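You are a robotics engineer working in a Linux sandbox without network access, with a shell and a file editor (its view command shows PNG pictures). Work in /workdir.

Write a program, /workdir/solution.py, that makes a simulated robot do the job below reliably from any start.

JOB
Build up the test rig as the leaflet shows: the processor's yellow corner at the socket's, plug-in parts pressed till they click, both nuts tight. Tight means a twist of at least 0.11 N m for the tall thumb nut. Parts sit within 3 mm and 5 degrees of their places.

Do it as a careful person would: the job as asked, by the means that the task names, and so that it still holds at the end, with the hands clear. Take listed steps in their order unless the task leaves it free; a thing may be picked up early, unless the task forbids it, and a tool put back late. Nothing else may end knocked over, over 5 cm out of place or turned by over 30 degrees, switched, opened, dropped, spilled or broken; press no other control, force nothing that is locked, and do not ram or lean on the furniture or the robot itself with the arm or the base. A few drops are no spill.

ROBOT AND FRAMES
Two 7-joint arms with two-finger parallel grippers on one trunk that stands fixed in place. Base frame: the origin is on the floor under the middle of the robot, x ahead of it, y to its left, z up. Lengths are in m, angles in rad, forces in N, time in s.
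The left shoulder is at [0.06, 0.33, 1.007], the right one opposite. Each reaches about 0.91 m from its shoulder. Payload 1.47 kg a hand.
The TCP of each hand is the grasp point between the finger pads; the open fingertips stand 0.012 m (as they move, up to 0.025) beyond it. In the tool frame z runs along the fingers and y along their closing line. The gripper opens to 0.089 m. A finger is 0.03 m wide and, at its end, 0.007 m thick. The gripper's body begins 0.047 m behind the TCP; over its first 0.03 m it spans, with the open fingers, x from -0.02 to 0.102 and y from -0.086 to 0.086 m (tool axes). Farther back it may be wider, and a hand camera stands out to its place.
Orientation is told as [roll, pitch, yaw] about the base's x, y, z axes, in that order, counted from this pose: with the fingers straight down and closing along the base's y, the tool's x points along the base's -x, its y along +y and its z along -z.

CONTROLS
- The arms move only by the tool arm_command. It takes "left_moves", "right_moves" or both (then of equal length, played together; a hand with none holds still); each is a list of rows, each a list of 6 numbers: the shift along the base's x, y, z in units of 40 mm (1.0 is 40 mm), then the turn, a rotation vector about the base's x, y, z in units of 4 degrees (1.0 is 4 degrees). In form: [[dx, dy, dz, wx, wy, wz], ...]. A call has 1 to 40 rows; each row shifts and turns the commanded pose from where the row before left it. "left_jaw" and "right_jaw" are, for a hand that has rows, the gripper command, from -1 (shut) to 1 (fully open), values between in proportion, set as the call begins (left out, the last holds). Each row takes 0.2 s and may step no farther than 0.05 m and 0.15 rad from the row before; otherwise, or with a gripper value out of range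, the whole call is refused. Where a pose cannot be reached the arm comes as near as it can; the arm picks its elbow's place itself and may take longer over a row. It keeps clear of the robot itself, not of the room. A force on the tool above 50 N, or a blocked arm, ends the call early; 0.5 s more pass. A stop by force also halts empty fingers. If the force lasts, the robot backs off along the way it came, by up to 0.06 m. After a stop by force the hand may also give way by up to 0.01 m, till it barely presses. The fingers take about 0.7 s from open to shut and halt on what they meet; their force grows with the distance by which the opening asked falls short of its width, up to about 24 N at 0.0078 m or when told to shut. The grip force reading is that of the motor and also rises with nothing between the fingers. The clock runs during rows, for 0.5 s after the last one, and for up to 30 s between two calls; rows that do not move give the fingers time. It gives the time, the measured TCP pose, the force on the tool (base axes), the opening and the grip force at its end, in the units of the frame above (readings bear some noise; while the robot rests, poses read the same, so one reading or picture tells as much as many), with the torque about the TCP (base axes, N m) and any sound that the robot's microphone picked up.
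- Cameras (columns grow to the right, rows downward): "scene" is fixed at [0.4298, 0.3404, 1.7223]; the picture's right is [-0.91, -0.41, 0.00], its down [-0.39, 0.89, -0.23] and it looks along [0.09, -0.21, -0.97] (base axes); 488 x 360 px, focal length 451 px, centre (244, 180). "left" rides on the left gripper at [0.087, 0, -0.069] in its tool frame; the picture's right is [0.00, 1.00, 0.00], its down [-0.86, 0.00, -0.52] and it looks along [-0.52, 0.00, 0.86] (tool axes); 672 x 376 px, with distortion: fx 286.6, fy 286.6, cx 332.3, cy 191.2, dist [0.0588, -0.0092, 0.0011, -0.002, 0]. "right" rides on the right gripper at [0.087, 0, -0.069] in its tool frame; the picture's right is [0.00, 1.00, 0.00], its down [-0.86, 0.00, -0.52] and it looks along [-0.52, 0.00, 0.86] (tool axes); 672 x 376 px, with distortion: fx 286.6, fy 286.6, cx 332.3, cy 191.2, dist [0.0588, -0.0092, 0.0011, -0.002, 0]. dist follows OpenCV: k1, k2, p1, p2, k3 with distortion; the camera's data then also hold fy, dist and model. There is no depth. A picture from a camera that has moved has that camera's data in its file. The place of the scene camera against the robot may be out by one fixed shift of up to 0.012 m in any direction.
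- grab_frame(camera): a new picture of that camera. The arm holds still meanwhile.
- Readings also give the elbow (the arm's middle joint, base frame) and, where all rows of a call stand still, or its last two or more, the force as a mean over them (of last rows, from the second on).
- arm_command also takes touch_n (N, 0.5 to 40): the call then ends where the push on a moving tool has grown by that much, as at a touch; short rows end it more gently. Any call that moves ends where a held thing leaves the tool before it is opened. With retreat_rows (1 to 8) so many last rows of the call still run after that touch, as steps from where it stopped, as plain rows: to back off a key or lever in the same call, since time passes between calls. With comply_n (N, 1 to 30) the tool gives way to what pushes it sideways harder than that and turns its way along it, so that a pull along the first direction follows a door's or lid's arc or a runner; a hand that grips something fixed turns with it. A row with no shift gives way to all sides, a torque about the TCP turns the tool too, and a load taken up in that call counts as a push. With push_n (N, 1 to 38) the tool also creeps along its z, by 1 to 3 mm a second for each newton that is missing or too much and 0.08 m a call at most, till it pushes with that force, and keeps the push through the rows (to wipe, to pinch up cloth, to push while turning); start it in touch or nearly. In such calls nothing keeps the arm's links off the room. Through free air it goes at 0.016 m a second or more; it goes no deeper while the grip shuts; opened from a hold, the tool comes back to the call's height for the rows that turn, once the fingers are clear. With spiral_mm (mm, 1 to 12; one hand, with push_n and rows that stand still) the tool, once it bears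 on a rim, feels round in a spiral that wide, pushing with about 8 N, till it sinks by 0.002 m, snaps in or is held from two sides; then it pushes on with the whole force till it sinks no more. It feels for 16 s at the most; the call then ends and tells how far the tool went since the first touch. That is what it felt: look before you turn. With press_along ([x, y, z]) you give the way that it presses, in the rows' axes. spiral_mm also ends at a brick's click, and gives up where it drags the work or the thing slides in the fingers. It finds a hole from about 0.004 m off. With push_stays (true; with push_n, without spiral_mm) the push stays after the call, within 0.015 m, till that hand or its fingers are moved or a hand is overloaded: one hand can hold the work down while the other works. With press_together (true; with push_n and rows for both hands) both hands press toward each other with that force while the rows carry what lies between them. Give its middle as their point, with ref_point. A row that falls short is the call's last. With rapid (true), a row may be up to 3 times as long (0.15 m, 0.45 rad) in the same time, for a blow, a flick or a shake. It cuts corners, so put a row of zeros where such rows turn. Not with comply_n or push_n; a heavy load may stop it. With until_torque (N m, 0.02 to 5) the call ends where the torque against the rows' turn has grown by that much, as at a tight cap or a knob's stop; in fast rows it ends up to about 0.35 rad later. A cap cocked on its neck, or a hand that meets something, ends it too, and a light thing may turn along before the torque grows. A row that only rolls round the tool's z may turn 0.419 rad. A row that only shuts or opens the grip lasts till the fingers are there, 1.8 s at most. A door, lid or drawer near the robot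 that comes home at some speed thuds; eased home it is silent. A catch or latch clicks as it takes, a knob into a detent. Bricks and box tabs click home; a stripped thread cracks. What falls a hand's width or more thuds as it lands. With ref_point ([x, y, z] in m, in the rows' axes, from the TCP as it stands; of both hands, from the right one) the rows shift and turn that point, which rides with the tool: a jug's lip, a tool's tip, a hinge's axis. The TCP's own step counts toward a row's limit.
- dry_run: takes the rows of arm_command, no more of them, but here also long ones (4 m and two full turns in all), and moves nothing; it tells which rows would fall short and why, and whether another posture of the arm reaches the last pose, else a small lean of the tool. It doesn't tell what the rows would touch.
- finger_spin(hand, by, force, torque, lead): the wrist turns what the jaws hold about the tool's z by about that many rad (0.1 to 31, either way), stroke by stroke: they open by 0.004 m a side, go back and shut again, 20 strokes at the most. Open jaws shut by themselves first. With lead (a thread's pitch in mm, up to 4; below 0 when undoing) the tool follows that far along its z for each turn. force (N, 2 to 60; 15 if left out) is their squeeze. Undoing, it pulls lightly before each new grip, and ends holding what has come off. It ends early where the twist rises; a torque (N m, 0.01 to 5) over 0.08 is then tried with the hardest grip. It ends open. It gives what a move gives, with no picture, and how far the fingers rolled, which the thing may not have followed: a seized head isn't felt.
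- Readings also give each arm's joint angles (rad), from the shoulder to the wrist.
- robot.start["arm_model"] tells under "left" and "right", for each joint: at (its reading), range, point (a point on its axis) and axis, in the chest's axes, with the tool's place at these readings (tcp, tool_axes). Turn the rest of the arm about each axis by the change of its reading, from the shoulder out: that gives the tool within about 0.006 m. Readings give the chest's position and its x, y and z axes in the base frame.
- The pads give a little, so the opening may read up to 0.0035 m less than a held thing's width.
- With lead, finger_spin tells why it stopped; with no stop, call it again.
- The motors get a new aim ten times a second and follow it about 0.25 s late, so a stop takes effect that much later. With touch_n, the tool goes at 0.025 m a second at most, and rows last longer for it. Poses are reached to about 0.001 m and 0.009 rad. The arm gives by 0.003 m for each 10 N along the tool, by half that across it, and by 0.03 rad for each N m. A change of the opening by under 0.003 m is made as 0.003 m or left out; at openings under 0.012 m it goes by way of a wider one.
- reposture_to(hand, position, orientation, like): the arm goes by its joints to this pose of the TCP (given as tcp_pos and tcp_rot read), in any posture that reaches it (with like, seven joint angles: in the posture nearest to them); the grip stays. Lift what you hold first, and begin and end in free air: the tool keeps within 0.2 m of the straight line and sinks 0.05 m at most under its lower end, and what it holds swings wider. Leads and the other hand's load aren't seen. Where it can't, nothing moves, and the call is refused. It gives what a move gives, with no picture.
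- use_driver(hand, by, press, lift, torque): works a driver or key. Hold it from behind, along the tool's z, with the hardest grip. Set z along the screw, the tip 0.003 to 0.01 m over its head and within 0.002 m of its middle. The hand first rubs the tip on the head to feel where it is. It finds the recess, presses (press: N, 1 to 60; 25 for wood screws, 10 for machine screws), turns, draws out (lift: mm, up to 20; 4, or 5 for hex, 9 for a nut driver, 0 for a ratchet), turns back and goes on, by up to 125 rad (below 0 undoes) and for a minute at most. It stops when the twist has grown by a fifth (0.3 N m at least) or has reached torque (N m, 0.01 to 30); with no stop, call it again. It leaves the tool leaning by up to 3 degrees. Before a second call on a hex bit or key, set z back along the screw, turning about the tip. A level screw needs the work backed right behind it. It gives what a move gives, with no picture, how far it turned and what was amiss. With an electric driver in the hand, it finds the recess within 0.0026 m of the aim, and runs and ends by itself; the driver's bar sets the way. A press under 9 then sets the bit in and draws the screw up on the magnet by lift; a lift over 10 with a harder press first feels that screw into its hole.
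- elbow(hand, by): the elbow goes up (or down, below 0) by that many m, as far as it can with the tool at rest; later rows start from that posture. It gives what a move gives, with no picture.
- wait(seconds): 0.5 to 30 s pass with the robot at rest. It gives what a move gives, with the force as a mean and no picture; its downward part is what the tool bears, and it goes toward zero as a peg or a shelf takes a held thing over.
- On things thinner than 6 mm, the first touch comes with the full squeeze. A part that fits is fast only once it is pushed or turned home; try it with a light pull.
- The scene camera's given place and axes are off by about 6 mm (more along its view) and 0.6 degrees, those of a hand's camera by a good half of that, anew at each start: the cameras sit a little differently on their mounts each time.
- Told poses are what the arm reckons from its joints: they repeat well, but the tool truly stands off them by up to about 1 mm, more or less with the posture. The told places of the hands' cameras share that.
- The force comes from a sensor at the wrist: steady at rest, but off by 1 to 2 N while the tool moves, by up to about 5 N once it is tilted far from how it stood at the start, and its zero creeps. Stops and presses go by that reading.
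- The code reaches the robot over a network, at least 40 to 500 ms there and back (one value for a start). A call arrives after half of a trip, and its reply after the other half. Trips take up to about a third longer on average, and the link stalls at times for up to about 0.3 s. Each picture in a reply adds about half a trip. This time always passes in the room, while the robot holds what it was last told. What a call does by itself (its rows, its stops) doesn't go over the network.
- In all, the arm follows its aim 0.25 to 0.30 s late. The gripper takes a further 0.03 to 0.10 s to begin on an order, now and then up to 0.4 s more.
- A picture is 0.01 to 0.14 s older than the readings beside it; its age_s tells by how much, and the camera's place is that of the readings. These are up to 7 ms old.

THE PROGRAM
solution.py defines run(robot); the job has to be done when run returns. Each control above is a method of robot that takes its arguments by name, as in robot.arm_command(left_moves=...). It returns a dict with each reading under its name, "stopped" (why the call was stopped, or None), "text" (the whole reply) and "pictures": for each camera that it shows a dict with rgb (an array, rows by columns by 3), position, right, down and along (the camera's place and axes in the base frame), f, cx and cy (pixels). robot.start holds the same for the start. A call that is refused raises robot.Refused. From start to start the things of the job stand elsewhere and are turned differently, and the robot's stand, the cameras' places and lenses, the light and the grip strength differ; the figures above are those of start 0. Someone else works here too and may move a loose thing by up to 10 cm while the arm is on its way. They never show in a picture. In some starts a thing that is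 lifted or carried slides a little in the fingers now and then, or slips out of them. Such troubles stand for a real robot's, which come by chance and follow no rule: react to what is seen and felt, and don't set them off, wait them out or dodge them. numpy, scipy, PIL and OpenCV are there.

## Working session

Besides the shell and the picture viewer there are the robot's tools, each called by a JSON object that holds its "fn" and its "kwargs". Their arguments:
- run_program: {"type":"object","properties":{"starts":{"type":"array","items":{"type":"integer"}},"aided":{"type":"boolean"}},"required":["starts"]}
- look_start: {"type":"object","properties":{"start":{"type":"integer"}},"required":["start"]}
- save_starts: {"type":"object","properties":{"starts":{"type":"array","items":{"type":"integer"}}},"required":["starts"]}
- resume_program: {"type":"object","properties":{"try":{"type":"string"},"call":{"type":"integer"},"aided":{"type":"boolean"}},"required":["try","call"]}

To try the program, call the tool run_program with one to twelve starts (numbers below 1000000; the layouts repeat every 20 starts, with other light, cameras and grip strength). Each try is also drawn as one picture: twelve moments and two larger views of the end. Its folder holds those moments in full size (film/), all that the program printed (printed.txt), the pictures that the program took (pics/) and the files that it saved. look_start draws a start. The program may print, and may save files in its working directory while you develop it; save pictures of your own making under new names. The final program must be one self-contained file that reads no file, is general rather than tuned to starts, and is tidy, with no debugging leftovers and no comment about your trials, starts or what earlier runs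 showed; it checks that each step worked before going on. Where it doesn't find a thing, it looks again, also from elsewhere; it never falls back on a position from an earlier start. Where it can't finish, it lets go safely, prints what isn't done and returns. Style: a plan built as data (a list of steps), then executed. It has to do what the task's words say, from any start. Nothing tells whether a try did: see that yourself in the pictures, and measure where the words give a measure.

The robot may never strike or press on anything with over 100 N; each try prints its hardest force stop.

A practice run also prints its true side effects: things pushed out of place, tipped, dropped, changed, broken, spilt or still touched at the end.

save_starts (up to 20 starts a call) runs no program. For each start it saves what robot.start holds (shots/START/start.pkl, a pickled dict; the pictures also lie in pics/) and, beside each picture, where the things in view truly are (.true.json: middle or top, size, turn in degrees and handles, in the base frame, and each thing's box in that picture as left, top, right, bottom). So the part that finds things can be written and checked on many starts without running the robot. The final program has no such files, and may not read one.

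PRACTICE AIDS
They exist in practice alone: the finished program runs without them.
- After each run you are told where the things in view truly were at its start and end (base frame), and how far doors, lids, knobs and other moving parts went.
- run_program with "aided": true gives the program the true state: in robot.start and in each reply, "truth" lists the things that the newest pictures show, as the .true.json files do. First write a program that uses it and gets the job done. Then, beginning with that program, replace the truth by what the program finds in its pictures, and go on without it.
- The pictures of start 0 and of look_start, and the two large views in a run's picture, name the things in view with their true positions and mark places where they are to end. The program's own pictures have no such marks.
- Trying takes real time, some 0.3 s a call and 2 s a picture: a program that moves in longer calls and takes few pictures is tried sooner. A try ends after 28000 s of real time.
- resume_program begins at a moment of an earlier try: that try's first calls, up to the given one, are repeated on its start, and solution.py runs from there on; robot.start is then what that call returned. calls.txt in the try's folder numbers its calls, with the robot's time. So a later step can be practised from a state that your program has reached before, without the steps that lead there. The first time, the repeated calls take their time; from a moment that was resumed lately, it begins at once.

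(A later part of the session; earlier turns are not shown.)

```bash
cd /workdir; cat src/a_geom.py src/g_plan.py src/h_grasp.py
```

```text
"""Builds up the test rig of the leaflet with two arms and their hand cameras.

Lengths are in mm and poses are 4 x 4 matrices; metres appear only in calls to the robot.
"""
from dataclasses import dataclass, field, replace

import cv2
import numpy as np
from scipy.ndimage import distance_transform_edt
from scipy.optimize import least_squares
from scipy.spatial.transform import Rotation

# ---------------------------------------------------------------- geometry

DEG = np.pi / 180
UP = np.array([0.0, 0.0, 1.0])
TABLE_Z = 740.0


class Trouble(Exception):
    """A step did not go as it should, and may be tried again."""


class Refusal(Trouble):
    """The robot refused a call and did not move."""


class Impasse(Exception):
    """A step cannot be done."""


def rotation(vector):
    return cv2.Rodrigues(np.asarray(vector, float))[0]


def rotation_vector(matrix):
    return Rotation.from_matrix(matrix[:3, :3]).as_rotvec()


def frame(place=(0, 0, 0), axes=np.eye(3)):
    pose = np.eye(4)
    pose[:3, :3], pose[:3, 3] = axes, place
    return pose


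def at(x=0.0, y=0.0, z=0.0, yaw=0.0):
    return frame((x, y, z), rotation(UP * yaw * DEG))


def turned(x=0.0, y=0.0, z=0.0):
    return frame(axes=rotation(np.array([x, y, z]) * DEG))


def twist(six):
    return frame(six[:3], rotation(six[3:6]))


def untwist(pose):
    return np.r_[pose[:3, 3], rotation_vector(pose)]


def inverse(pose):
    return np.linalg.inv(pose)


def apply(pose, points):
    return np.asarray(points, float) @ pose[:3, :3].T + pose[:3, 3]


def shifted(pose, by):
    return frame(pose[:3, 3] + by, pose[:3, :3])


def raised(pose, height):
    return shifted(pose, UP * height)


def gap(pose, goal):
    """Shift and turn, in base axes, that lead from one pose to another."""
    return goal[:3, 3] - pose[:3, 3], rotation_vector(goal[:3, :3] @ pose[:3, :3].T)


def length(vector):
    return float(np.linalg.norm(vector))


def unit(vector):
    return vector / length(vector)


def heading(pose):
    return np.arctan2(pose[1, 0], pose[0, 0]) / DEG


def angle_between(pose, other):
    return length(gap(pose, other)[1]) / DEG


def wrap(angle, period=2 * np.pi):
    return (angle + period / 2) % period - period / 2


FINGERS_DOWN = frame(axes=np.diag([-1.0, 1.0, -1.0]))


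def tool_pose(place, yaw=0.0, lean=0.0):
    """Fingers down; a lean about the closing line lifts the camera's side."""
    return at(*place, yaw=yaw) @ FINGERS_DOWN @ turned(y=lean)


def lean_of(tool):
    return np.arctan2(tool[2, 0], -tool[2, 2]) / DEG


# ---------------------------------------------------------------- the plan


@dataclass
class Hold:
    """Two faces to close on. In `frame` they lie across y and span x to either side and z from floor to top."""
    frame: np.ndarray
    width: float
    half: float
    floor: float
    top: float

    def pointing(self, flip, lean):
        """The pose of fingertips that point at the middle of the hold."""
        return self.frame @ tool_pose((0, 0, (self.floor + self.top) / 2), flip, lean)


def holds(turns, width, half, floor, top, x=0.0, y=0.0):
    return [Hold(at(x, y, 0, turn), width, half, floor, top) for turn in turns]


@dataclass
class Step:
    """One part of the leaflet: where it is kept, how it is held, where it goes and how it is fixed there."""
    name: str
    shape: Shape
    store: str  # "table", "tray" or "holder"
    stored: np.ndarray  # its pose there
    holds: list
    seat: np.ndarray  # in the rig's frame
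    fixing: str  # "lay", "drop", "screw" or "plug"
    lead_in: float  # the height over the seat at which it meets its rim, stud or slot
    period: int = 360  # it fits as well when turned by this many degrees
    button_on_top: bool = False

    @property
    def stands(self):
        """Whether the part can be set down upright on the table."""
        return self.store == "table" or self.fixing == "drop"


PLAN = [
    Step("long heat sink", LONG_SINK, "table", turned(y=90),
         holds([0], 48.2, 5.9, 4, 18) + holds([90], 11.8, 24, 5, 18), at(15, 12, 20.5), "plug", 2.3, 180),
    Step("square heat sink", SQUARE_SINK, "table", at(), holds([0, 90], 28, 14, 5, 14.8), at(55, -22, 20.5), "plug", 2.3, 90),
    Step("processor", PROCESSOR, "tray", at(0, 0, 18), holds([0, 90], 40.3, 20, -0.6, 4.6), at(-36, 12, 22.4), "drop", 5),
    Step("cooler", COOLER, "table", at(), holds([90], 55, 27, 10, 23.7), at(-36, 12, 27.4), "lay", 11.6, 180),
    Step("first thumb nut", NUT, "tray", at(*PEGS[0], 8), holds([0, 45, 90, 135], 17.8, 4, 23.5, 32.7),
         at(-36, 54, 30.6), "screw", 8.4, 45),
    Step("second thumb nut", NUT, "tray", at(*PEGS[1], 8), holds([0, 45, 90, 135], 17.8, 4, 23.5, 32.7),
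         at(-36, -30, 30.6), "screw", 8.4, 45),
    Step("fan", FAN, "table", at(), holds([0, 90], 50, 22, 4.8, 11.5), at(-36, 12, 48), "plug", 3.1, 90),
    Step("first memory module", MEMORY, "holder", at(21.9, 0, 8), holds([90], 5.7, 30, 14, 34),
         at(-30, -62, 20.9, 90), "plug", 5),
    Step("second memory module", MEMORY, "holder", at(-20.1, 0, 8), holds([90], 5.7, 30, 14, 34),
         at(-30, -84, 20.9, 90), "plug", 5),
    Step("clock module", CLOCK, "holder", at(-70.2, -37, 8), holds([90], 5.2, 8, 12, 32, x=-1.8),
         at(-96, -36, 20.8), "plug", 6),
    Step("code display", DISPLAY, "holder", at(-70.2, 43, 8), holds([90], 5.8, 9.7, 13, 29.4, x=-2.05),
         at(-96, 3, 20.8), "plug", 6),
    Step("start module", STARTER, "holder", at(-120.2, -37, 8), holds([0, 90], 13.9, 7, 9.5, 19.4),
         at(-96, 38, 20.8), "plug", 6, 180, button_on_top=True),
    Step("beeper", BEEPER, "holder", at(-120.2, 43, 8), holds([0, 90], 13.2, 3, 9.5, 21.3),
         at(-96, 72, 20.8), "plug", 6, 180),
    Step("graphics card", GRAPHICS, "holder", at(120, 6, 8), holds([90], 12.6, 30, 35, 60, x=-5.5, y=-2),
         at(99, 18, 21), "plug", 6.9),
    Step("network card", NETWORK, "holder", at(68.1, 38, 8), holds([90], 2.7, 12, 20, 50, x=-0.55, y=-10),
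         at(60, 54, 21), "plug", 6.9),
    Step("flash drive", FLASH, "holder", at(68.1, -47, 8), holds([90], 4.6, 10.7, 55, 80),
         at(66, -73, 20.9), "plug", 5),
]


# ---------------------------------------------------------------- grasps and routes

CARRY_Z = TABLE_Z + 110  # nothing on the table is as high as this
LEANS = (-25.5, 50.5)
HAND_BODY = Shape([box((-20, 102), (-86, 86), (-77, -47), FINGER_GREY),
                   box((-45, 110), (-70, 70), (-260, -77), FINGER_GREY)], 20)


def distance(points, thing, limit):
    """About how far the nearest of some points is from a thing, if that is under the limit."""
    shape, points = thing.shape, apply(inverse(thing.pose), points)
    points = points[((points > shape.low - limit) & (points < shape.high + limit)).all(1)]
    if not len(points):
        return limit
    return min(limit, *[(points @ prism.normals.T - prism.offsets).max(1).min() for prism in shape.prisms])


def clearance(tool, opening, obstacles, limit=6.0):
    """How far the hand is from the obstacles, up to the limit; its body has to keep clear of the table, too."""
    pieces = [*fingers(tool, opening), Thing("hand", HAND_BODY, tool)]
    vertices = np.vstack([piece.vertices for piece in pieces])
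    points = np.vstack([apply(thing.pose, thing.shape.points) for thing in obstacles])
    points = points[points[:, 2] > vertices[:, 2].min() - limit]
    return min(*[distance(points, piece, limit) for piece in pieces], *[distance(vertices, thing, limit) for thing in obstacles],
               pieces[-1].vertices[:, 2].min() - TABLE_Z - 3)


def roomiest_opening(tool, width, spares, obstacles):
    """The opening round a held width that leaves the fingers most room on both sides, and that room."""
    closed = clearance(tool, width, obstacles)
    return max((min(closed, spare, clearance(tool, width + 2 * spare, obstacles)), width + 2 * spare)
               for spare in spares)[::-1]


def support(shape, pose):
    """The plane just over the table on which a shape lies, in its own frame, as (normal, level)."""
    return pose[2, :3], (shape.vertices @ pose[2, :3]).min() + 1.2


def best_grip(hold, tip, planes):
    """Slides fingers that point as `tip` does till they cover the hold well and stay over the planes.

    Returns the tool's pose in the part's frame and the area that a pad covers.
    """
    outline = apply(tip, FINGER.prisms[0].corners * (1, 0, 1))
    across = np.linspace(-hold.half, hold.half, 21)
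    face = np.array([(x, 0, z) for x in across for z in np.linspace(hold.floor, hold.top, 21)])
    seen = apply(inverse(tip) @ hold.frame, face)
    sides, depths = (grid.ravel() for grid in np.meshgrid(np.arange(-20, 20.5), np.arange(-15, 15, 0.25)))
    allowed = depths < seen[:, 2].min() + 30
    for normal, level in planes:
        allowed &= (outline @ normal).min() + sides * (normal @ tip[:3, 0]) + depths * (normal @ tip[:3, 2]) > level - 0.25
    sides, depths = sides[allowed], depths[allowed]
    if not len(sides):
        return None, 0.0
    covered = (np.abs(seen[:, 0] - sides[:, None]) < 14.5) & (seen[:, 2] < depths[:, None] - 0.8)
    areas = covered.mean(1) * 2 * hold.half * (hold.top - hold.floor)
    off_centre = np.abs(covered @ face[:, 0]) / np.maximum(covered.sum(1), 1)
    best = np.argmax(np.sqrt(areas) - 0.4 * off_centre - 0.03 * np.abs(sides) + 0.02 * depths)
    return tip @ at(sides[best], 0, depths[best] - finger_reach(hold.width)), areas[best]


def carried(tool, things=()):
    """The tool's pose raised till the fingers and what they hold pass over everything."""
    lowest = min(thing.vertices[:, 2].min() for thing in (*fingers(tool, 20), Thing("hand", HAND_BODY, tool), *things))
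    return raised(tool, max(0, CARRY_Z - lowest))


@dataclass
class Route:
    """One way to hold a part and to get it somewhere."""
    cost: float
    grip: np.ndarray  # the tool in the part's frame
    width: float  # between the pads
    opening: float  # to take it
    grounded: bool = False  # the fingertips have to reach down to what the part lies on
    arm: Arm = None
    target: np.ndarray = None  # where the part is let go or handed over
    release: float = None  # the opening to let go of it
    onward: object = None  # the route of the arm that takes the part over


def cost_of(route):
    return route.cost if route else np.inf


def workable(tool, roll=0.3):
    return abs(tool[2, 1]) < roll and tool[2, 2] < 0 and LEANS[0] < lean_of(tool) < LEANS[1]


def slant(tool):
    """What it costs that the fingers do not point straight down."""
    return (np.arccos(np.clip(-tool[2, 2], -1, 1)) / DEG / 20) ** 2


def strain(arm, tool, others=()):
    """How awkward it is for an arm to bring its tool to a pose and to some others."""
    margins = []
    for goal in (tool, *others):
        angles = arm.kinematics.posture(goal)
        if angles is None:
            return np.inf
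        margins.append(arm.kinematics.margin(angles))
    return 0.06 / (min(margins) + 0.05) + max(0, -tool[1, 3] * arm.outward) / 400


def lifting(arm, part, pose, grip):
    """How awkward it is to hold a part at a pose and to lift it from there."""
    return strain(arm, pose @ grip, [raised(carried(pose @ grip, [Thing(part.name, part.shape, pose)]), 10)])


def placed(route, part, poses, obstacles, bound=np.inf):
    """The route led on to the best of some (cost, pose of the part), or None if it would cost more than the bound."""
    best = None
    for cost, pose in sorted(poses, key=lambda entry: entry[0]):
        cost += route.cost
        if cost < bound:
            cost += lifting(route.arm, part, pose, route.grip)
        if cost < bound:
            release, spare = roomiest_opening(pose @ route.grip, route.width, (4, 2.5, 1.5), obstacles)
            if spare > 0.5 and cost + 0.5 / spare < bound:
                bound = cost + 0.5 / spare
                best = replace(route, cost=bound, target=pose, release=release)
    return best


def by_holds(part, step, arms, obstacles, targets):
    """The cheapest route that takes a part by one of its holds, or None.

    `targets(hold, tip)` gives the plane that the fingers have to stay over, and a list of (cost, pose of the part).
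    """
    options = []
    for hold in step.holds:
        for flip in (0, 180):
            for angle in range(-180, 180, 5):
                tip = hold.pointing(flip, angle)
                if workable(part.pose @ tip, 0.65):
                    plane, poses = targets(hold, tip)
                    if poses:
                        options.append((slant(part.pose @ tip) + min(cost for cost, _ in poses), poses, hold, tip, plane))
    best, resting = None, [support(part.shape, part.pose)] if part.on is None else []
    for least, poses, hold, tip, plane in sorted(options, key=lambda option: option[0]):
        if least > cost_of(best):
            break
        grip, area = best_grip(hold, tip, [plane, *resting])
        if area < 25:
            continue
        efforts = {arm: lifting(arm, part, part.pose, grip) for arm in arms}
        if min(efforts.values()) == np.inf:
            continue
        opening, room = roomiest_opening(part.pose @ grip, hold.width, (7, 4, 2.5), obstacles)
        for arm in arms if room > 1.2 else ():
            cost = slant(part.pose @ tip) + 100 / area + 1.5 / room + efforts[arm]
            best = placed(Route(cost, grip, hold.width, opening, arm=arm), part, poses, obstacles, cost_of(best)) or best
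    return best


def to_seat(step, rig):
    height = step.lead_in if step.fixing in ("drop", "screw") else 0
    poses = [rig.pose @ step.seat @ at(0, 0, height, yaw) for yaw in range(0, 360, step.period)]

    def targets(hold, tip):
        allowed = workable(tip, 0.05) and (step.fixing not in ("drop", "screw") or slant(tip) < 0.025)
        return hold and (UP, hold.floor), [(slant(tip), pose) for pose in poses if allowed]

    return targets


def to_table(shape, resting, spots):
    """Onto free spots, let go so little tilted that the part falls into the given resting attitude."""
    def targets(_, tip):
        lean = lean_of(resting @ tip)
        tilt = np.clip(np.clip(lean, LEANS[0] + 0.5, LEANS[1] - 0.5) - lean, -20, 20)
        attitude = resting @ frame(axes=rotation(tip[:3, 1] * tilt * DEG))
        if not workable(attitude @ tip):
            return None, []
        middle = apply(attitude, shape.middle)
        return support(shape, attitude), [
            (cost + abs(tilt) / 10 + slant(attitude @ tip), on_table(shape, at(*spot, 0, yaw) @ shifted(attitude, -middle)))
            for cost, spot in spots for yaw in range(0, 360, 45)]

    return targets
```

```bash
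cd /workdir; cat src/j_work.py
```

```text
# ---------------------------------------------------------------- the work

ATTEMPTS = 14
NUT_TORQUE = 0.15  # N m
NUT_PITCH = 0.7
PLUG_FORCE = 20  # N
STUCK_WEIGHT = 2.3  # N; no part weighs as much


def grips(route):
    return max(0.5, route.width - max(4, route.width / 7)) < route.arm.opening < route.width + 2


def in_tool(part, route):
    """A part's pose in a hand that has just closed on it; the pads centre and align it."""
    off = untwist(inverse(route.arm.pose) @ part.pose @ route.grip)
    return twist(off * (1, 0, 1, 0, 1, 0)) @ inverse(route.grip)


def present_route(part):
    """The grip in which a part is held now."""
    arm = part.on
    return Route(0, inverse(part.in_tool), arm.opening, min(arm.opening + 8, FULL_OPENING), arm=arm)


class Builder(Bench):
    # ------------------------------------------------------------ planning

    def route_by_holds(self, step, part):
        """A route by the part's own holds, to the seat or into an upright stand, and the action that it ends with."""
        obstacles = [*self.besides(part), self.easel]
        if route := by_holds(part, step, self.arms, obstacles, to_seat(step, self.rig)):
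            return route, self.install
        if step.store == "table":
            return by_holds(part, step, self.arms, obstacles, to_table(part.shape, at(), self.free_spots())), self.set_down
        return None, None

    def route_to_seat(self, step, part, routes, arms):
        """The best of some pinches that leads to the seat, in one hand or by way of the other."""
        obstacles = [*self.besides(part), self.easel]
        route = by_pinches(part, routes, arms, obstacles, to_seat(step, self.rig))
        if cost_of(route) < 4:
            return route
        onward = seatings(part, step, [arm.other for arm in arms], self.rig, obstacles)
        return min(route, by_handover(part, routes, onward, obstacles, self.easel), key=cost_of)

    def route_to_table(self, step, part, routes, arms):
        """The best of some pinches that leads to a free spot, upright if it can be, else lying."""
        obstacles, spots = [*self.besides(part), self.easel], self.free_spots()
        restings = [frame(axes=levelled(part)[:3, :3]), *Locator.FACES[2:]]
        restings = [at()] + restings if step.stands else [resting for resting in restings if resting[2, 2] < 0.5]
        if isinstance(part.on, Arm):
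            restings.append(frame(axes=(FINGERS_DOWN @ part.in_tool)[:3, :3]))
        for resting in restings:
            if route := by_pinches(part, routes, arms, obstacles, to_table(part.shape, resting, spots)):
                return route
        return None

    def moves_for(self, step, part):
        """The moves, as (action, route), that bring a part to its seat or at least to a better place on the table."""
        held, route = isinstance(part.on, Arm), None
        if not held and len(part.misses) < 2:
            route, last = self.route_by_holds(step, part)
        if not route and (held or len(part.misses) < 5):
            choice = ([present_route(part)], [part.on]) if held else (pinches(part, step, self.besides(part)), self.arms)
            route, last = self.route_to_seat(step, part, *choice) if part.setbacks < 3 else None, self.install
            if not route:
                route, last = self.route_to_table(step, part, *choice), self.set_down
        if not route and part.on is None:
            if route := shove(part, self.arms, [*self.besides(part), self.easel]):
                return [(self.push_aside, route)]
            part.lost, part.misses = True, ()
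            raise Trouble("it offers no grip")
        if not route:
            raise Impasse("there is no way to move it")
        moves = [(self.hand_over, route), (last, route.onward)] if route.onward else [(last, route)]
        return moves if held else [(self.take, route), *moves]

    # ------------------------------------------------------------ taking

    def sight(self, part, arm, wide=False):
        """Refines the pose of a part that is about to be taken. One in a pocket sits where the pocket is."""
        view = self.look(arm)
        if part.stray:
            self.follow(part, view)
            return
        self.track(self.base_of(part), view, wide)
        if part.on is not None:
            tilt = 2 if part.on.shape is HOLDER else 0.05
            seen = fit([part], [view], self.besides(part), (0.7, 0.7, 0.05, tilt, tilt, 1), part.pose, reaches=(7, 4, 2))
            if seen.quality < 0.3:
                part.on, part.lost, part.stray = None, True, True
                raise Trouble("it is not in its place")
            if part.on.shape is not HOLDER:
                seen.move([part])
        elif part.pose[2, 2] < 0.9:
            turn = at(*part.middle) @ turned(z=180) @ at(*-part.middle)
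            as_is, about = [fit(moved([part], motion), [view], self.besides(part), (2, 2, 0.3, 0.01, 0.01, 3), reaches=(4, 2))
                            for motion in (np.eye(4), turn)]
            if about.quality > as_is.quality + 0.03:
                part.pose = about.motion @ turn @ part.pose

    def follow(self, part, view):
        """Refines the place and heading of a stray part by one more view."""
        others = self.besides(part)
        part.views = [*part.views, view]
        fit([part], part.views, others, (2, 2, 2, 0.01, 0.01, 4), reaches=(4, 2)).move([part])
        seen = fit([part], [view], others, (1.5, 1.5, 0.2, 0.01, 0.01, 1.5), reaches=(5, 2))
        if seen.quality < 0.25:
            part.lost = True
            raise Trouble("it is not where it was")
        seen.move([part])

    def take(self, step, part, route):
        arm, planned, tool = route.arm, Thing(part.name, part.shape, part.pose), part.pose @ route.grip
        back = unit(UP - tool[2, 1] * tool[:3, 1])  # upward, along the pads
        over = (part.vertices @ back).max() - (fingers(tool, 20)[0].vertices @ back).min()
        self.travel(arm, carried(shifted(tool, back * (over + 15))))
        arm.grip(route.opening)
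        for height in (over + 15, over + 4, 0):
            self.sight(part, arm, wide=height > 0)
            if length(part.middle - planned.middle) > 8 or angle_between(part.pose, planned.pose) > 12:
                raise Trouble("it lies otherwise than planned")
            try:
                if height:
                    arm.approach(shifted(part.pose @ route.grip, back * height), back)
                else:
                    self.reach_down(part.pose @ route.grip, route, back)
                    self.lift(part, route, back)
            except Trouble:
                part.misses, part.lost = (*part.misses, route.grip), part.stray
                arm.grip(route.opening)
                arm.move(shifted(arm.pose, back * (over + 15)), 10)
                self.take_stock()
                raise

    @staticmethod
    def reach_down(tool, route, back):
        """Brings the open fingers round a part; for a thin one they find the ground by touch."""
        arm = route.arm
        if route.grounded:
            advance = max(0, finger_reach(route.width) - finger_reach(route.opening))
            short = arm.feel(shifted(tool, 3 * back), back=back) + 3
            if short < 4.5:
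                short = arm.feel(shifted(tool, -(2.5 + advance) * back), 2, 1, back) - 2.5
                arm.move(shifted(arm.aim, (advance + 0.1) * back))
        else:
            short = arm.feel(tool, back=back)
        note("short", short)
        if short > 2.5 + route.grounded:
            raise Trouble("the fingers met something on the way to it")

    @staticmethod
    def lift(part, route, back):
        arm, unloaded = route.arm, route.arm.reading("force")
        arm.grip(0)
        if not grips(route):
            raise Trouble("the fingers did not close on it")
        held, down = in_tool(part, route), arm.pose
        arm.move(shifted(down, 9 * back), 3)
        note("lifted", arm.reading("force") - unloaded)
        if unloaded[2] - arm.reading("force")[2] > STUCK_WEIGHT:
            arm.feel(down, back=back)
            raise Trouble("it did not come up")
        part.on, part.in_tool, part.stray, part.views = arm, held, False, ()

    def push_aside(self, step, part, route):
        arm, tool, way = route.arm, part.pose @ route.grip, gap(part.pose, route.target)[0]
        self.travel(arm, carried(tool))
        arm.grip(0)
        self.sight(part, arm, wide=True)
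        tool, part.lost, part.stray, part.misses = part.pose @ route.grip, True, True, ()
        arm.approach(raised(tool, 4))
        arm.feel(raised(tool, -2), 2, 1)
        arm.move(raised(arm.pose, 0.8))
        short = arm.feel(shifted(arm.aim, way), 4, back=-unit(way))
        note("pushed", length(way) - short)
        arm.move(shifted(arm.pose, -5 * unit(way) + 2 * UP))
        part.pose = shifted(part.pose, way - short * unit(way))

    # ------------------------------------------------------------ from hand to hand

    def bring(self, part, target):
        self.travel(part.on, carried(target @ inverse(part.in_tool), [Thing(part.name, part.shape, target)]))
        self.in_hand(part.on)

    @staticmethod
    def come_near(arm, goal):
        """Brings the idle arm in from its own side, ending with a straight move."""
        aside = shifted(goal, (0, 90 * arm.outward, 0))
        arm.swing_to(aside if arm.reaches(aside) else goal)
        arm.move(goal)

    def measure(self, part, views):
        """Finds how a part sits in the fingers from the other hand's views, and puts it where that hand sees it."""
        arm, own = part.on, self.look(part.on)
        hand, tips = fingers(arm.pose, arm.opening), arm.pose @ at(z=finger_reach(arm.opening) - 6)
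        seen = fit(hand[:2], views, [part, *hand[2:]], (1.5, 1.5, 1.5, 0.2, 0.2, 0.2), tips, reaches=(5, 3, 2))
        seen.move([part, own, *hand, *own.fingers])
        tool, tips, results = seen.motion @ arm.pose, seen.motion @ tips, []
        for shift, turn in ((0, 0), (5, 0), (0, -12), (0, 12), (0, -28), (0, 28)):
            motion = tips @ at(z=shift) @ turned(y=turn) @ inverse(tips)
            seen = fit(moved([part], motion), [*views, own], hand, (3, 1, 3, 3, 8, 3), tips, reaches=(7, 4, 2))
            results.append((seen.quality - 0.03 * bool(shift or turn), seen.motion @ motion @ part.pose))
        quality, pose = max(results, key=lambda result: result[0])
        note("measured", quality, _d(untwist(inverse(tips) @ pose @ inverse(part.pose) @ tips)))
        if quality < 0.35:
            raise Trouble("it does not sit in the fingers as it should")
        part.pose, part.in_tool = pose, inverse(tool) @ pose

    def inspect(self, part):
        """Shows a held part to the other hand's camera, in case it has slid in the fingers."""
        arm, viewer, views = part.on, part.on.other, []
        self.travel(arm, at(430, 0, MEETING_HEIGHT) @ turned(x=-90 * arm.outward) @ FINGERS_DOWN)
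        self.in_hand(arm)
        viewer.grip(FULL_OPENING)
        for tilt in (90, 35):
            tool = turned(x=-tilt * viewer.outward) @ tool_pose((0, 0, 0), 90 * viewer.outward)
            ray = (tool @ CAMERA_MOUNT)[:3, :3] @ (0, -0.2, 1) * (150 + 0.45 * length(part.shape.high - part.shape.low))
            tool = shifted(tool, part.middle - ray - (tool @ CAMERA_MOUNT)[:3, 3])
            viewer.move(tool) if views else self.come_near(viewer, tool)
            views.append(viewer.look())
        viewer.move(shifted(viewer.pose, (0, 100 * viewer.outward, 30)))
        self.measure(part, views)

    def hand_over(self, step, part, route):
        onward, taker, views = route.onward, route.onward.arm, []

        def room(offset):
            return Hands([replace(onward, grip=onward.grip @ offset)]).gaps(Hands([present_route(part)]))[0]

        self.bring(part, route.target)
        taker.grip(onward.opening)
        waiting = part.pose @ onward.grip @ at(z=-STANDOFF)
        self.come_near(taker, waiting)
        offsets = [at(yaw=50), at(yaw=-50), at(y=50), at(y=-50), at(x=-50), at(x=50)]
        offsets = [offset for offset in offsets if taker.is_near(waiting @ offset) and room(at(z=-STANDOFF) @ offset) > 12]
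        for offset in (*offsets[:2], at()):
            taker.move(waiting @ offset)
            views.append(taker.look())
        self.measure(part, views)
        note("room", room(at()))
        if room(at()) < 0:
            raise Trouble("the hands are in each other's way")
        tool = part.pose @ onward.grip
        try:
            taker.move(tool @ at(z=-45))
            if taker.feel(tool, back=-tool[:3, 2]) > 2.5:
                raise Trouble("the hands met")
            taker.grip(0)
            if not grips(onward):
                raise Trouble("the other hand did not get hold of it")
            part.on, part.in_tool = taker, in_tool(part, onward)
        finally:
            leaving = route if part.on is taker else onward
            leaving.arm.grip(leaving.opening)
            leaving.arm.move(leaving.arm.pose @ at(z=-STANDOFF), 12)

    # ------------------------------------------------------------ putting

    def let_go(self, part, opening, base):
        arm = part.on
        self.in_hand(arm)
        arm.grip(opening)
        part.on = base
        arm.move(raised(arm.pose, 45), 15)

    def set_down(self, step, part, route):
        arm = part.on
        self.bring(part, route.target)
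        goal = route.target @ inverse(part.in_tool)
        if arm.feel(raised(goal, 4)) > 8:
            self.take_stock()
            raise Trouble("the place on the table is not free")
        arm.feel(raised(goal, -4), 2, 1)
        self.let_go(part, route.release, None)
        if step.store == "table" and part.pose[2, 2] > 0.9:
            part.pose = levelled(part)
        else:
            part.lost = part.stray = True

    def install(self, step, part, route):
        arm, seat = part.on, frame(step.seat[:3, 3], (inverse(self.rig.pose) @ route.target)[:3, :3])

        def goal(height):
            return self.rig.pose @ raised(seat, height) @ inverse(part.in_tool)

        def height():
            return arm.pose[2, 3] - goal(0)[2, 3]

        self.bring(part, self.rig.pose @ seat)
        for room in (25, 10):
            self.track(self.rig, self.look(arm), wide=True)
            arm.approach(goal(step.lead_in + room))
        self.track(self.rig, self.look(arm))
        if arm.feel(goal(step.lead_in + 4)) < 1.5:
            arm.settle(goal(step.lead_in + 4), part.in_tool[:3, 3])
        clicks = self.link.clicks
        arm.feel(goal(-3), 2.5, 1.5)
        note("touch", height(), arm.reading("force"))
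        if step.fixing != "drop" and height() > step.lead_in - 1.5:
            arm.push(8, spiral_mm=3)
            note("spiral", height())
        if step.fixing == "plug" and not self.press_home(arm, clicks):
            arm.move(raised(arm.pose, 25), 5)
            self.inspect(part)
            raise Trouble("it did not click home")
        tight = step.fixing != "screw" or self.tighten(arm)
        note("pressed", height())
        self.let_go(part, route.release, self.rig)
        part.pose = self.rig.pose @ seat
        if not (tight and self.is_seated(step, part, arm)):
            part.on, part.lost, part.stray = None, True, True
            raise Trouble("it is not in its seat")

    def press_home(self, arm, clicks):
        for attempt in range(3):
            if self.link.clicks > clicks:
                break
            if attempt:
                arm.wiggle()
                note("wiggled")
            arm.push(PLUG_FORCE + 2 * attempt)
        arm.push(1.5, (STILL,) * 5)
        return self.link.clicks > clicks

    def tighten(self, arm):
        for _ in range(4):
            stopped = self.link.call("finger_spin", hand=arm.side, by=31, force=15, torque=NUT_TORQUE, lead=NUT_PITCH)["stopped"]
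            arm.aim = arm.pose
            if stopped:
                return "torque asked" in stopped
        return False

    def is_seated(self, step, part, arm):
        """Whether a part is seen in its seat. One that has not clicked is looked at from two more sides."""
        views = [self.look(arm)]
        self.track(self.rig, views[0])
        if step.fixing == "plug" and fit([part], views, self.besides(part), (0.7, 0.7, 1.5, 2, 2, 2)).quality > 0.3:
            return True
        yaw = heading(arm.pose @ FINGERS_DOWN)
        views += self.look_round(arm, part.middle[:2], (yaw + 120, yaw - 120))
        seen = fit([part], views, self.besides(part), (2, 2, 2, 4, 4, 4), reaches=(7, 4, 2))
        note("seated", seen.quality, _d(seen.change))
        return seen.quality > 0.35 and length(seen.change[:3]) < 2.2 and length(seen.change[3:5]) < 3.5 * DEG

    # ------------------------------------------------------------ the steps

    def update(self, step, part):
        """Makes sure that it is known where the rig and a part are."""
        if isinstance(part.on, Arm):
            part.on.grip(0)
            self.in_hand(part.on)
            if part.on.opening < 0.5:
                part.on, part.lost, part.stray = None, True, True
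        if not isinstance(part.on, Arm):
            part.setbacks = 0
        for base in (self.rig, self.base_of(part)):
            if base.lost and not base.stray and not self.find_again(base):
                if base is not part:
                    raise Trouble(f"the {base.name} cannot be found")
                part.stray = True
        if part.lost:
            self.locate(part)
            if step.store == "table" and np.abs(part.vertices - apply(levelled(part), part.shape.vertices)).max() < 2:
                part.pose, part.stray = levelled(part), False

    def carry_out(self, step):
        part = self.parts[step.name]
        for _ in range(ATTEMPTS):
            try:
                self.update(step, part)
                for action, route in self.moves_for(step, part):
                    action(step, part, route)
            except Trouble as trouble:
                print(f"{step.name}: {trouble}")
                part.setbacks += 1
            if part.on is self.rig:
                return
        raise Impasse(f"{ATTEMPTS} attempts failed")

    def withdraw(self, step):
        """Lays the step's part down if it is still held, and takes both hands away."""
        part = self.parts[step.name]
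        if isinstance(part.on, Arm):
            arm, held = part.on, present_route(part)
            if route := self.route_to_table(step, part, [held], [arm]):
                self.bring(part, route.target)
            arm.feel(raised(arm.pose, TABLE_Z - arm.pose[2, 3]), step=10)
            self.let_go(part, held.opening, None)
        for arm in self.arms:
            self.park(arm)


def run(robot):
    builder, step = Builder(robot), PLAN[0]
    try:
        builder.get_bearings()
        for step in PLAN:
            builder.carry_out(step)
    except (Trouble, Impasse) as reason:
        undone = [later.name for later in PLAN if builder.parts[later.name].on is not builder.rig]
        print(f"Stopped at the {step.name}: {reason}. Not done: {', '.join(undone)}.")
    try:
        builder.withdraw(step)
    except Trouble as trouble:
        print(f"The hands could not be taken away: {trouble}.")
```

```bash
cd /workdir; cat src/h_pinch.py src/i_bench.py
```

```text
# ---------------------------------------------------------------- parts that lie the wrong way

FINGER_END = FINGER.points[FINGER.points[:, 2] > -22][::2]
MEETING_HEIGHT = 1020
STANDOFF = 90  # from which a hand comes in to take a part over


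def pinch_axes(pose, button_on_top):
    """The tool's axes for all ways to come from above at a part, closing along or across one of its own axes."""
    lines = []
    for line in (*np.cross(pose[:3, :3].T, UP), *pose[:3, :3].T):
        if length(line) > 0.4 and abs(line[2]) < 0.6 and not (button_on_top and abs(line @ pose[:3, 2]) > 0.3):
            if all(abs(line @ other) < 0.998 * length(line) for other in lines):
                lines.append(unit(line))
    for line in lines:
        down = unit(line * line[2] - UP)
        for lean in range(-48, 49, 12):
            yield frame(axes=np.c_[np.cross(line, down), line, down]) @ turned(y=lean)


def outline(points, levels):
    """For points sorted by depth: their least and greatest y above each level."""
    last = np.maximum(np.searchsorted(points[:, 2], levels) - 1, 0)
    return np.c_[np.minimum.accumulate(points[:, 1])[last], np.maximum.accumulate(points[:, 1])[last]]


def pinches_at(axes, points, middle, ground):
    """The pinches of fingers that go down at x = 0, from the part's points, sorted by depth, and its middle's x."""
    on_pad, near_pad = points[np.abs(points[:, 0]) < 12.5], points[np.abs(points[:, 0]) < 17.5]
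    if len(on_pad) < 6:
        return
    levels = np.arange(on_pad[0, 2] + 1.5, min(on_pad[-1, 2] + 6, near_pad[0, 2] + 30), 0.25)
    ends = outline(on_pad, levels - 1.4)
    sure = np.abs(ends - outline(near_pad, levels + 0.6)).max(1) < 0.3
    for run in np.split(np.flatnonzero(sure), np.flatnonzero(np.diff(np.flatnonzero(sure)) > 1) + 1):
        if not len(run) or not np.ptp(ends[run[0]]) > 1.3:
            continue
        low, high = ends[run[0]]
        for spare in (5, 2.5):
            tips = np.vstack([FINGER_END * (1, way, 1) + (0, end + way * step, 0)
                              for way, end in ((-1, low), (1, high)) for step in (0, spare)])
            room = np.minimum.accumulate(headroom(ground, apply(axes, tips) + levels[run, None, None] * axes[:3, 2]).min(1))
            if room[0] < 0 or high - low + 2 * spare > FULL_OPENING:
                continue
            bites = levels[run] - levels[run[0]] + 0.4
            costs = np.where(room < 0, np.inf, 4 / np.minimum(bites, 9) + 0.4 * (room < 1.5) + 0.5 * (bites > bites[-1] - 0.7))
            depth = levels[run[costs.argmin()]]
            held = on_pad[on_pad[:, 2] < depth - 1]
            one, other = (held[np.abs(held[:, 1] - end) < 0.5][:, ::2] for end in (low, high))
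            shared = np.minimum(one.max(0), other.max(0)) - np.maximum(one.min(0), other.min(0))
            skew = length(np.minimum(shared, 0)) / (high - low)
            if shared[0] > 1.5 and skew < 0.45:
                lever = length((one.mean(0) + other.mean(0)) / 2 - (middle, 0))
                yield (costs.min() + 3 / spare + 4 * skew + (3 + lever / 3) / (length(np.maximum(shared, 0)) + 1),
                       axes @ at(0, (low + high) / 2, depth - finger_reach(high - low)), high - low, spare,
                       room[costs.argmin()] < 1.5)


def pinches(part, step, obstacles):
    """All the ways to pinch a part wherever it offers two sides, the cheapest first."""
    ground, routes = cv2.dilate(relief(obstacles), np.ones((3, 3))), []
    for axes in pinch_axes(part.pose, step.button_on_top):
        axes = shifted(axes, part.middle)
        points = apply(inverse(axes) @ part.pose, part.shape.points)
        points = points[points[:, 2].argsort()]
        for side in np.arange(points[:, 0].min() - 10, points[:, 0].max() + 10, 0.6 + np.ptp(points[:, 0]) / 35):
            for cost, tool, width, spare, grounded in pinches_at(axes @ at(side), points - (side, 0, 0), -side, ground):
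                routes += [Route(cost + slant(tool) / 2, inverse(part.pose) @ tool @ flip, width, width + 2 * spare, grounded)
                           for flip in (at(), at(yaw=180)) if workable(tool @ flip, 1)]
    for route in routes:
        route.cost += 2.5 * sum(abs(route.grip[:3, 1] @ miss[:3, 1]) > 0.9 and length(gap(route.grip, miss)[0]) < 15
                                for miss in part.misses)
    return sorted(routes, key=cost_of)


def taken_by(arm, route, part, obstacles):
    """A pinch given to an arm, or None if that arm cannot make it."""
    effort = lifting(arm, part, part.pose, route.grip)
    tool = part.pose @ route.grip @ at(z=-3)
    if effort < np.inf and min(clearance(tool, opening, obstacles) for opening in (route.width, route.opening)) > 0.8:
        return replace(route, cost=route.cost + effort, arm=arm)
    return None


def by_pinches(part, routes, arms, obstacles, targets):
    """The cheapest of the pinches that leads to one of the targets, or None."""
    best = None
    for route in routes[:400]:
        if route.cost + 1.5 > cost_of(best):
            break
        poses = targets(None, route.grip)[1]
        for arm in arms if poses else ():
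            taken = taken_by(arm, route, part, obstacles)
            best = taken and placed(taken, part, poses, obstacles, cost_of(best)) or best
    return best


def seatings(part, step, arms, rig, obstacles):
    """The routes to the seat for a part that could be taken from any side, with deep and with shallow grips."""
    routes, targets = [], to_seat(step, rig)
    for hold in step.holds:
        for floor in np.arange(hold.floor, max(hold.floor + 1, hold.top - 4.5), max(2, (hold.top - hold.floor - 5) / 4)):
            for tip in [hold.pointing(flip, lean) for flip in (0, 180) for lean in (0, -20, 20)]:
                poses = targets(hold, tip)[1]
                grip, area = best_grip(hold, tip, [(UP, floor)]) if poses else (None, 0)
                routes += [placed(Route(150 / area, grip, hold.width, hold.width + 10, arm=arm), part, poses, obstacles)
                           for arm in arms if area > 15]
    return [route for route in routes if route]


class Hands:
    """Hands on one part, as boxes that hold them shut and open, to tell how near they come to another."""

    BOX_EDGES = np.unique([np.roll((along, a, b), k) for along in np.linspace(0, 1, 5)
                           for a in (0, 1) for b in (0, 1) for k in range(3)], axis=0)

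    def __init__(self, routes):
        self.grips = np.float32([route.grip for route in routes])
        self.boxes = np.float32([self.half(route.width / 2, route.opening / 2, finger_reach(route.width)) for route in routes])
        low, high = self.boxes[:, :, :1], self.boxes[:, :, 1:]
        points = (low + self.BOX_EDGES * (high - low)).reshape(len(routes), -1, 3)
        points = np.hstack([points, points * (1, -1, 1)])
        self.points = np.float32(points @ self.grips[:, :3, :3].transpose(0, 2, 1) + self.grips[:, None, :3, 3])

    @staticmethod
    def half(inner, outer, tip):
        return [[(-15.8, inner, tip - 42), (15.8, outer + 7, tip)], [(-7.3, inner, tip - 45), (7.3, outer + 14, tip - 8)],
                [(-17, 0, -47), (17, outer + 35, tip - 39)], [(-22, 0, -77), (104, 88, -45)],
                [(-50, 0, -170), (112, 72, -75)]]

    def distances(self, points):
        local = ((points - self.grips[:, None, :3, 3]) @ self.grips[:, :3, :3]).transpose(2, 0, 1)[:, :, None]
        local[1] = np.abs(local[1])
        low, high = self.boxes.transpose(2, 3, 0, 1)[..., None]
        return np.maximum(low - local, local - high).max(0).min((1, 2))

    def gaps(self, other):
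        return np.minimum(self.distances(other.points), other.distances(self.points))


def meeting(part, giving, taking, easel):
    """The cheapest pose in the air at which both arms reach a part, as (cost, pose)."""
    toward_giver = np.array([0, giving.arm.outward, 0])
    along, across = taking.grip[:3, 2], unit(np.cross(taking.grip[:3, 2], giving.grip[:3, 2] + 0.01 * taking.grip[:3, 0]))
    best = (np.inf, None)
    for tilt in (20, 45, 70, 90):
        down = np.sin(tilt * DEG) * toward_giver - np.cos(tilt * DEG) * UP
        ahead = np.cross(UP, toward_giver)
        attitude = np.c_[down, ahead, np.cross(down, ahead)] @ np.c_[along, across, np.cross(along, across)].T
        for x, roll, yaw in ((430, 0, 0), (430, 35, 0), (430, -35, 0), (370, 0, 25), (370, 0, -25)):
            pose = at(x, 0, MEETING_HEIGHT, yaw) @ turned(y=roll) @ frame(axes=attitude) @ at(*-part.shape.middle)
            cost = (tilt / 60) ** 2 + abs(roll + yaw) / 100
            for route in (giving, taking):
                tool = pose @ route.grip
                if cost < best[0]:
                    clear = clearance(tool, route.opening, [easel], 30) >= 30 and np.allclose(carried(tool), tool)
                    cost += strain(route.arm, tool, [tool @ at(z=-STANDOFF)]) + (route is giving) * slant(tool) / 40 if clear else np.inf
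            best = min(best, (cost, pose), key=lambda entry: entry[0])
    return best


def by_handover(part, routes, onward, obstacles, easel):
    """The cheapest of the pinches from which the other arm can take the part over for one of the onward routes."""
    best, takers, tried = None, onward and Hands(onward), 0
    for route in routes if onward else ():
        if route.cost + min(map(cost_of, onward)) + 2 > cost_of(best) or tried > (8 if best else 60):
            break
        gaps = takers.gaps(Hands([route]))
        costs = np.where(gaps > 1.5, [taking.cost for taking in onward] + 4 / np.clip(gaps, 1, 8), np.inf)
        for giver in {taking.arm.other for taking, cost in zip(onward, costs) if route.cost + cost + 1 < cost_of(best)}:
            giving = taken_by(giver, route, part, obstacles)
            for k in [k for k in costs.argsort() if giving and onward[k].arm is not giver and costs[k] < np.inf][:2]:
                effort, pose = meeting(part, giving, onward[k], easel)
                tried += 1
                if giving.cost + costs[k] + effort < cost_of(best):
                    best = replace(giving, cost=giving.cost + costs[k] + effort, target=pose, release=route.opening, onward=onward[k])
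    return best


def shove(part, arms, obstacles, way_length=35):
    """A route on which shut fingers push a part along what it lies on, into more room, or None."""
    ground, points, routes = relief(obstacles), apply(part.pose, part.shape.points), []
    crowding = cv2.GaussianBlur(np.minimum(ground - TABLE_Z, 40), (0, 0), 20)
    solid, tips = cv2.erode(ground, np.ones((5, 5))), np.vstack([FINGER_END, FINGER_END * (1, -1, 1)])
    for angle in range(0, 360, 15):
        along = at(*part.middle[:2], 0, angle)
        way, local = along[:3, 0], apply(inverse(along), points)
        blocked = [np.mean(headroom(solid, points + far * way) < -1) for far in np.linspace(0, way_length, 8)]
        end = along[:3, 3] + way_length * way
        for turn in range(0, 360, 90):
            behind = local[np.abs(local[:, 1]) < 19, 0].min() - 19
            tool = along @ tool_pose((behind, 0, finger_reach(0)), turn)
            sweep = np.linspace(0, way_length + (4 if turn % 180 == 0 else 12), 8)[:, None] * way
            floor = 0.7 - headroom(ground, apply(tool, tips) + sweep[:, None]).min()
            bite = local[(np.abs(local[:, 1]) < 6) & (local[:, 0] < 0), 2].max(initial=0) - floor
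            if bite > 0.8:
                cost = (50 * (max(blocked) - blocked[0]) - headroom(crowding, end) / 3 + 3 / bite
                        + length(end[:2] - (480, 0)) / 30)
                routes.append((cost, raised(tool, floor), sweep))
    for cost, tool, sweep in sorted(routes, key=lambda entry: entry[0]):
        for arm in arms:
            poses = [shifted(tool, shift) for shift in sweep[[0, 3, -1]]]
            if strain(arm, carried(tool), poses) < 1.2 and min(clearance(raised(pose, 2), 0, obstacles) for pose in poses) > 1:
                return Route(cost, inverse(part.pose) @ tool, 0, 0, True, arm, shifted(part.pose, sweep[-1]))
    return None


# ---------------------------------------------------------------- what is where

FIRST_LOOKS = ((500, 50), (350, 50), (650, 50), (500, 250))  # where the rig is looked for
GRID = np.array([(x, y, 0) for x in range(-150, 151, 10) for y in range(-140, 141, 10)], float)


def outlook(arm, place):
    """A pose from which the arm's camera looks down on a place on the table."""
    way = np.r_[place, TABLE_Z] - arm.kinematics.shoulder
    for nearer in (0, 0.1, 0.2, 0.3):
        for lean in (31, 15, 0, -15):
            tool = tool_pose((0, 0, 0), 180 + np.arctan2(way[1], way[0]) / DEG / 2, lean)
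            camera = tool @ CAMERA_MOUNT
            tool = shifted(tool, np.r_[place - nearer * way[:2], TABLE_Z] - 400 * camera[:3, 2] - camera[:3, 3])
            if arm.reaches(tool):
                return tool
    raise Trouble("a place on the table cannot be looked at")


def levelled(thing):
    """The pose in which a thing would lie flat on the table."""
    up = thing.pose[2, :3]
    axis = np.round(up / np.abs(up).max() / 1.999)
    pose = thing.pose @ frame(axes=rotation(np.cross(axis, up)))
    return on_table(thing.shape, shifted(pose, thing.middle - apply(pose, thing.shape.middle)))


def calibrate(arm, rig, views, with_fingers):
    """Finds how a camera sits on its hand, from views of the rig and, once that is roughly known, of its fingers."""
    reaches = (3, 2) if with_fingers else (16, 8, 4, 2)
    on_rig, on_fingers = [], []
    for view in views:
        view.pose, whole_hand = view.tool @ arm.mount, view.fingers
        on_rig.append(fit([rig], [view], [], (6, 6, 6, 1, 1, 2), rig.pose, reaches))
        view.fingers = whole_hand[2:]
        on_fingers.append(fit(whole_hand[:2], [view], [rig], (2, 2, 2, 0.3, 0.3, 0.3), view.tool, (5, 3, 2)))
        view.fingers = whole_hand
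    if min(seen.quality for seen in on_rig) < 0.5:
        raise Trouble("the rig is not where it was seen")

    def misfit(seen, motion, about):
        weights = np.linalg.cholesky(seen.information + 1e-6 * np.eye(6)).T
        return weights @ (untwist(inverse(about) @ motion @ about) - seen.change)

    def residuals(unknown):
        mount, (x, y, z, yaw), slack = arm.mount @ twist(unknown[:6]), unknown[6:10], unknown[10:].reshape(-1, 6)
        rig_motion = rig.pose @ at(x, y, z, yaw) @ inverse(rig.pose)
        terms = [unknown[:6] / (5, 5, 5, 0.01, 0.01, 0.01), [z / 0.5], *slack / (0.15, 0.15, 0.15, 1e-3, 1e-3, 1e-3)]
        for view, rig_seen, fingers_seen, error in zip(views, on_rig, on_fingers, slack):
            terms.append(misfit(rig_seen, view.pose @ inverse(view.tool @ twist(error) @ mount) @ rig_motion, rig.pose))
            if with_fingers:
                terms.append(np.arcsinh(0.3 * misfit(fingers_seen, view.pose @ inverse(view.tool @ mount), view.tool)))
        return np.concatenate(terms)

    unknown = least_squares(residuals, np.zeros(10 + 6 * len(views)), x_scale="jac").x
    arm.mount = arm.mount @ twist(unknown[:6])
    rig.pose = rig.pose @ at(*unknown[6:8], 0, unknown[9])


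class Bench:
    """Both arms, and the things on the table as they were last seen."""

    def __init__(self, robot):
        self.link = Link(robot)
        left, right = self.arms = [Arm(self.link, side) for side in ("left", "right")]
        left.other, right.other = right, left
        self.rig, *pads = [Thing(name, shape, at(z=TABLE_Z), lost=True)
                           for name, shape in (("rig", RIG), ("tray", TRAY), ("holder", HOLDER))]
        stores = {pad.name: pad for pad in pads}
        self.parts = {}
        for step in PLAN:
            store = stores.get(step.store)
            pose = store.pose @ step.stored if store else on_table(step.shape, step.stored)
            self.parts[step.name] = Thing(step.name, step.shape, pose, store, lost=not store)
        self.things = [self.rig, *pads, *self.parts.values()]
        self.easel = self.table_corner = None
        self.overviews = []

    def base_of(self, thing):
        return self.base_of(thing.on) if isinstance(thing.on, Thing) else thing

    def group(self, base):
        return [thing for thing in self.things if self.base_of(thing) is base and (thing is base or not thing.lost)]

    def besides(self, *things):
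        return [thing for thing in self.things if thing not in things and not (thing.lost or self.base_of(thing).lost)]

    def held_by(self, arm):
        return [thing for thing in self.things if thing.on is arm]

    # ------------------------------------------------------------ getting about

    def rise(self, arm, extra=0.0):
        height = carried(arm.pose, self.in_hand(arm))[2, 3] - arm.pose[2, 3] + extra
        if height > 8:
            arm.move(raised(arm.pose, height))

    def in_hand(self, arm):
        """What an arm holds, with its pose brought up to date."""
        held = self.held_by(arm)
        for thing in held:
            thing.pose = arm.pose @ thing.in_tool
        return held

    def park(self, arm):
        if length(gap(arm.pose, arm.parking)[0]) > 30:
            self.rise(arm)
            arm.swing_to(arm.parking)

    def travel(self, arm, goal):
        """Goes to a high pose, over everything, with the other arm out of the way."""
        self.park(arm.other)
        self.rise(arm)
        sag = arm.sag(goal)
        if sag > 8 and arm.reaches(raised(goal, sag)):
            self.rise(arm, sag)
            arm.swing_to(raised(goal, sag))
            arm.move(goal)
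        else:
            arm.swing_to(goal)

    def look(self, arm):
        self.in_hand(arm)
        return arm.look()

    # ------------------------------------------------------------ finding things

    def overview(self, arm, places):
        views = []
        for place in places:
            self.travel(arm, outlook(arm, np.array(place, float)))
            if arm.opening > 30 and not self.held_by(arm):
                arm.grip(20)
            views.append(self.look(arm))
        return views

    def survey(self):
        x, y = self.rig.middle[:2]
        self.overviews = [view for arm in self.arms
                          for view in self.overview(arm, [(x + ahead, y + 130 * arm.outward) for ahead in (-110, 110)])]

    def look_round(self, arm, place, yaws=(90, 180, 270, 0)):
        """Close views of a place on the table from several sides."""
        views, inward = [], unit(np.array([450, 150 * arm.outward]) - place)
        for yaw in yaws:
            for nearer in (0, 40, 80, 120):
                pose = carried(tool_pose((*(place + nearer * inward), TABLE_Z), yaw))
                if arm.reaches(pose) and clearance(pose, 20, [self.easel]) > 0:
                    self.travel(arm, pose)
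                    if arm.opening > 45:
                        arm.grip(20)
                    views.append(self.look(arm))
                    break
        return views

    def nearest_arm(self, place):
        return min(self.arms, key=lambda arm: length(place - arm.kinematics.shoulder[:2]))

    def find(self, base, views, within=np.inf):
        """Searches views for a thing that lies on the table, with all that it bears."""
        group, others = self.group(base), self.besides(*self.group(base))
        origin = at(*base.middle[:2], TABLE_Z)
        allowed = np.linalg.norm(CELLS - base.middle[:2], axis=2) < within
        score, found = search(moved(group, inverse(origin)), views, others, allowed)
        if score > 0.15 and base.lost or score > 0.3 and length(gap(origin, found)[0]) > 8:
            for thing in group:
                thing.pose = found @ inverse(origin) @ thing.pose
            base.lost = False
        return not base.lost

    def find_again(self, base):
        """Looks round the place where a thing was, then over the whole table."""
        place = base.middle[:2]
        if place.any() and self.find(base, self.overview(self.nearest_arm(place), [place - (80, 0), place + (40, 0)]), 180):
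            return True
        self.survey()
        return self.find(base, self.overviews)

    def take_stock(self):
        """Looks over the table for things that have been moved."""
        self.survey()
        for thing in self.besides():
            if thing.on is None and not thing.stray:
                self.find(thing, self.overviews, 130)

    def locator(self, part, place):
        """Looks round a place, with the other arm too if the nearer one gets few views."""
        arm = self.nearest_arm(place)
        views = self.look_round(arm, place)
        if len(views) < 3:
            views += self.look_round(arm.other, place)
        return Locator(part.shape, views, self.besides(part), self.table_corner) if len(views) > 1 else None

    def locate(self, part):
        """Finds a part wherever and however it lies: near its last place, else farther and farther off."""
        last = part.middle[:2]
        tiles = [self.rig.middle[:2] + (x, y) for x in (-130, 80) for y in (-200, 0, 200, 380)]
        for place in (last, *sorted(tiles, key=lambda tile: length(tile - last))):
            if not (locator := self.locator(part, place)):
                continue
            seen = locator.find(shifted(part.pose, (*(place - last), 0)))
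            middle = apply(seen.pose, part.shape.middle)[:2]
            if seen.quality > 0.42 and length(middle - place) > 30:
                locator = self.locator(part, middle) or locator
                seen = max(locator.refine(seen.pose), locator.find(seen.pose))
            if seen.quality > 0.5:
                part.pose = max(seen.pose, on_table(part.shape, seen.pose), key=lambda pose: pose[2, 3])
                part.views, part.lost, part.stray = locator.views, False, True
                return
        raise Impasse("it cannot be found")

    def get_bearings(self):
        """Finds the rig, calibrates both cameras over it and finds everything else."""
        left = self.arms[0]
        for place in FIRST_LOOKS:
            view, = self.overview(left, [place])
            left.even_out(view, GRID + (*place, TABLE_Z), 80)
            if self.find(self.rig, [view]):
                break
        else:
            raise Trouble("the rig cannot be found")
        border = GRID[(np.abs(GRID) > (130, 115, 1)).any(1)]
        for arm in self.arms:
            view, = self.overview(arm, [self.rig.middle[:2]])
            arm.even_out(view, apply(self.rig.pose, border), 55)
            views = []
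            for yaw, opening in ((90, FULL_OPENING), (180, 60), (-90, 30)):
                poses = [tool_pose(apply(self.rig.pose, (-back, 0, 145)), yaw) for back in (0, 40, 80)]
                for pose in [pose for pose in poses if arm.reaches(pose)][:1]:
                    self.travel(arm, pose)
                    arm.grip(opening)
                    views.append(self.look(arm))
            for with_fingers in (False, True):
                calibrate(arm, self.rig, views, with_fingers)
        self.survey()
        behind = np.linalg.norm(CELLS - self.rig.middle[:2] - (250, 0), axis=2) < 120
        (_, foot), = sightings([Thing("leaflet", LEAFLET_FOOT, at())], self.overviews, range(-8, 9, 2), 1, behind)
        self.easel = Thing("easel", EASEL, foot)
        self.table_corner = self.rig.middle[:2] - (225, 310)
        for thing in self.things:
            if thing.lost:
                self.find(thing, self.overviews)

    def track(self, base, view, wide=False):
        """Refines the pose of a thing that lies on the table, with all that it bears."""
        group = self.group(base)
        Fit(levelled(base) @ inverse(base.pose), *[None] * 4).move(group)
        large = len(group) > 1 or base is self.rig
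        spread = (4, 4, 0.7, 0.15, 0.15, 2) if large else (4, 4, 0.3, 0.01, 0.01, 5)
        seen = fit(group, [view], self.besides(*group), spread, reaches=(12, 5, 2) if wide else (5, 2))
        if seen.quality < 0.3:
            base.lost = True
            raise Trouble(f"the {base.name} is not where it was")
        seen.move(group)

    def free_spots(self):
        """Bare places on the table, as (cost, place)."""
        seen, covered = mosaic(self.overviews, 0)
        bare = np.uint8(covered & (np.abs(sharpened(seen)) < (0.06, 0.08, 0.08)).all(-1))
        for thing in (*self.besides(), self.easel):
            corners = (thing.vertices[:, :2] - AREA[0]) / CELL
            cv2.fillConvexPoly(bare, cv2.convexHull(np.int32(corners[:, ::-1])), 0)
        room = cv2.distanceTransform(np.pad(bare, 1), cv2.DIST_L2, 5)[1:-1, 1:-1] * CELL
        costs = np.where(room > 32, 40 / (room + 1) + np.linalg.norm(CELLS - (480, 0), axis=2) / 200, np.inf)
        spots = []
        while len(spots) < 6 and costs.min() < np.inf:
            cell = np.unravel_index(costs.argmin(), costs.shape)
            spots.append((costs[cell], CELLS[cell]))
            costs[np.linalg.norm(CELLS - CELLS[cell], axis=2) < 60] = np.inf
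        return spots
```

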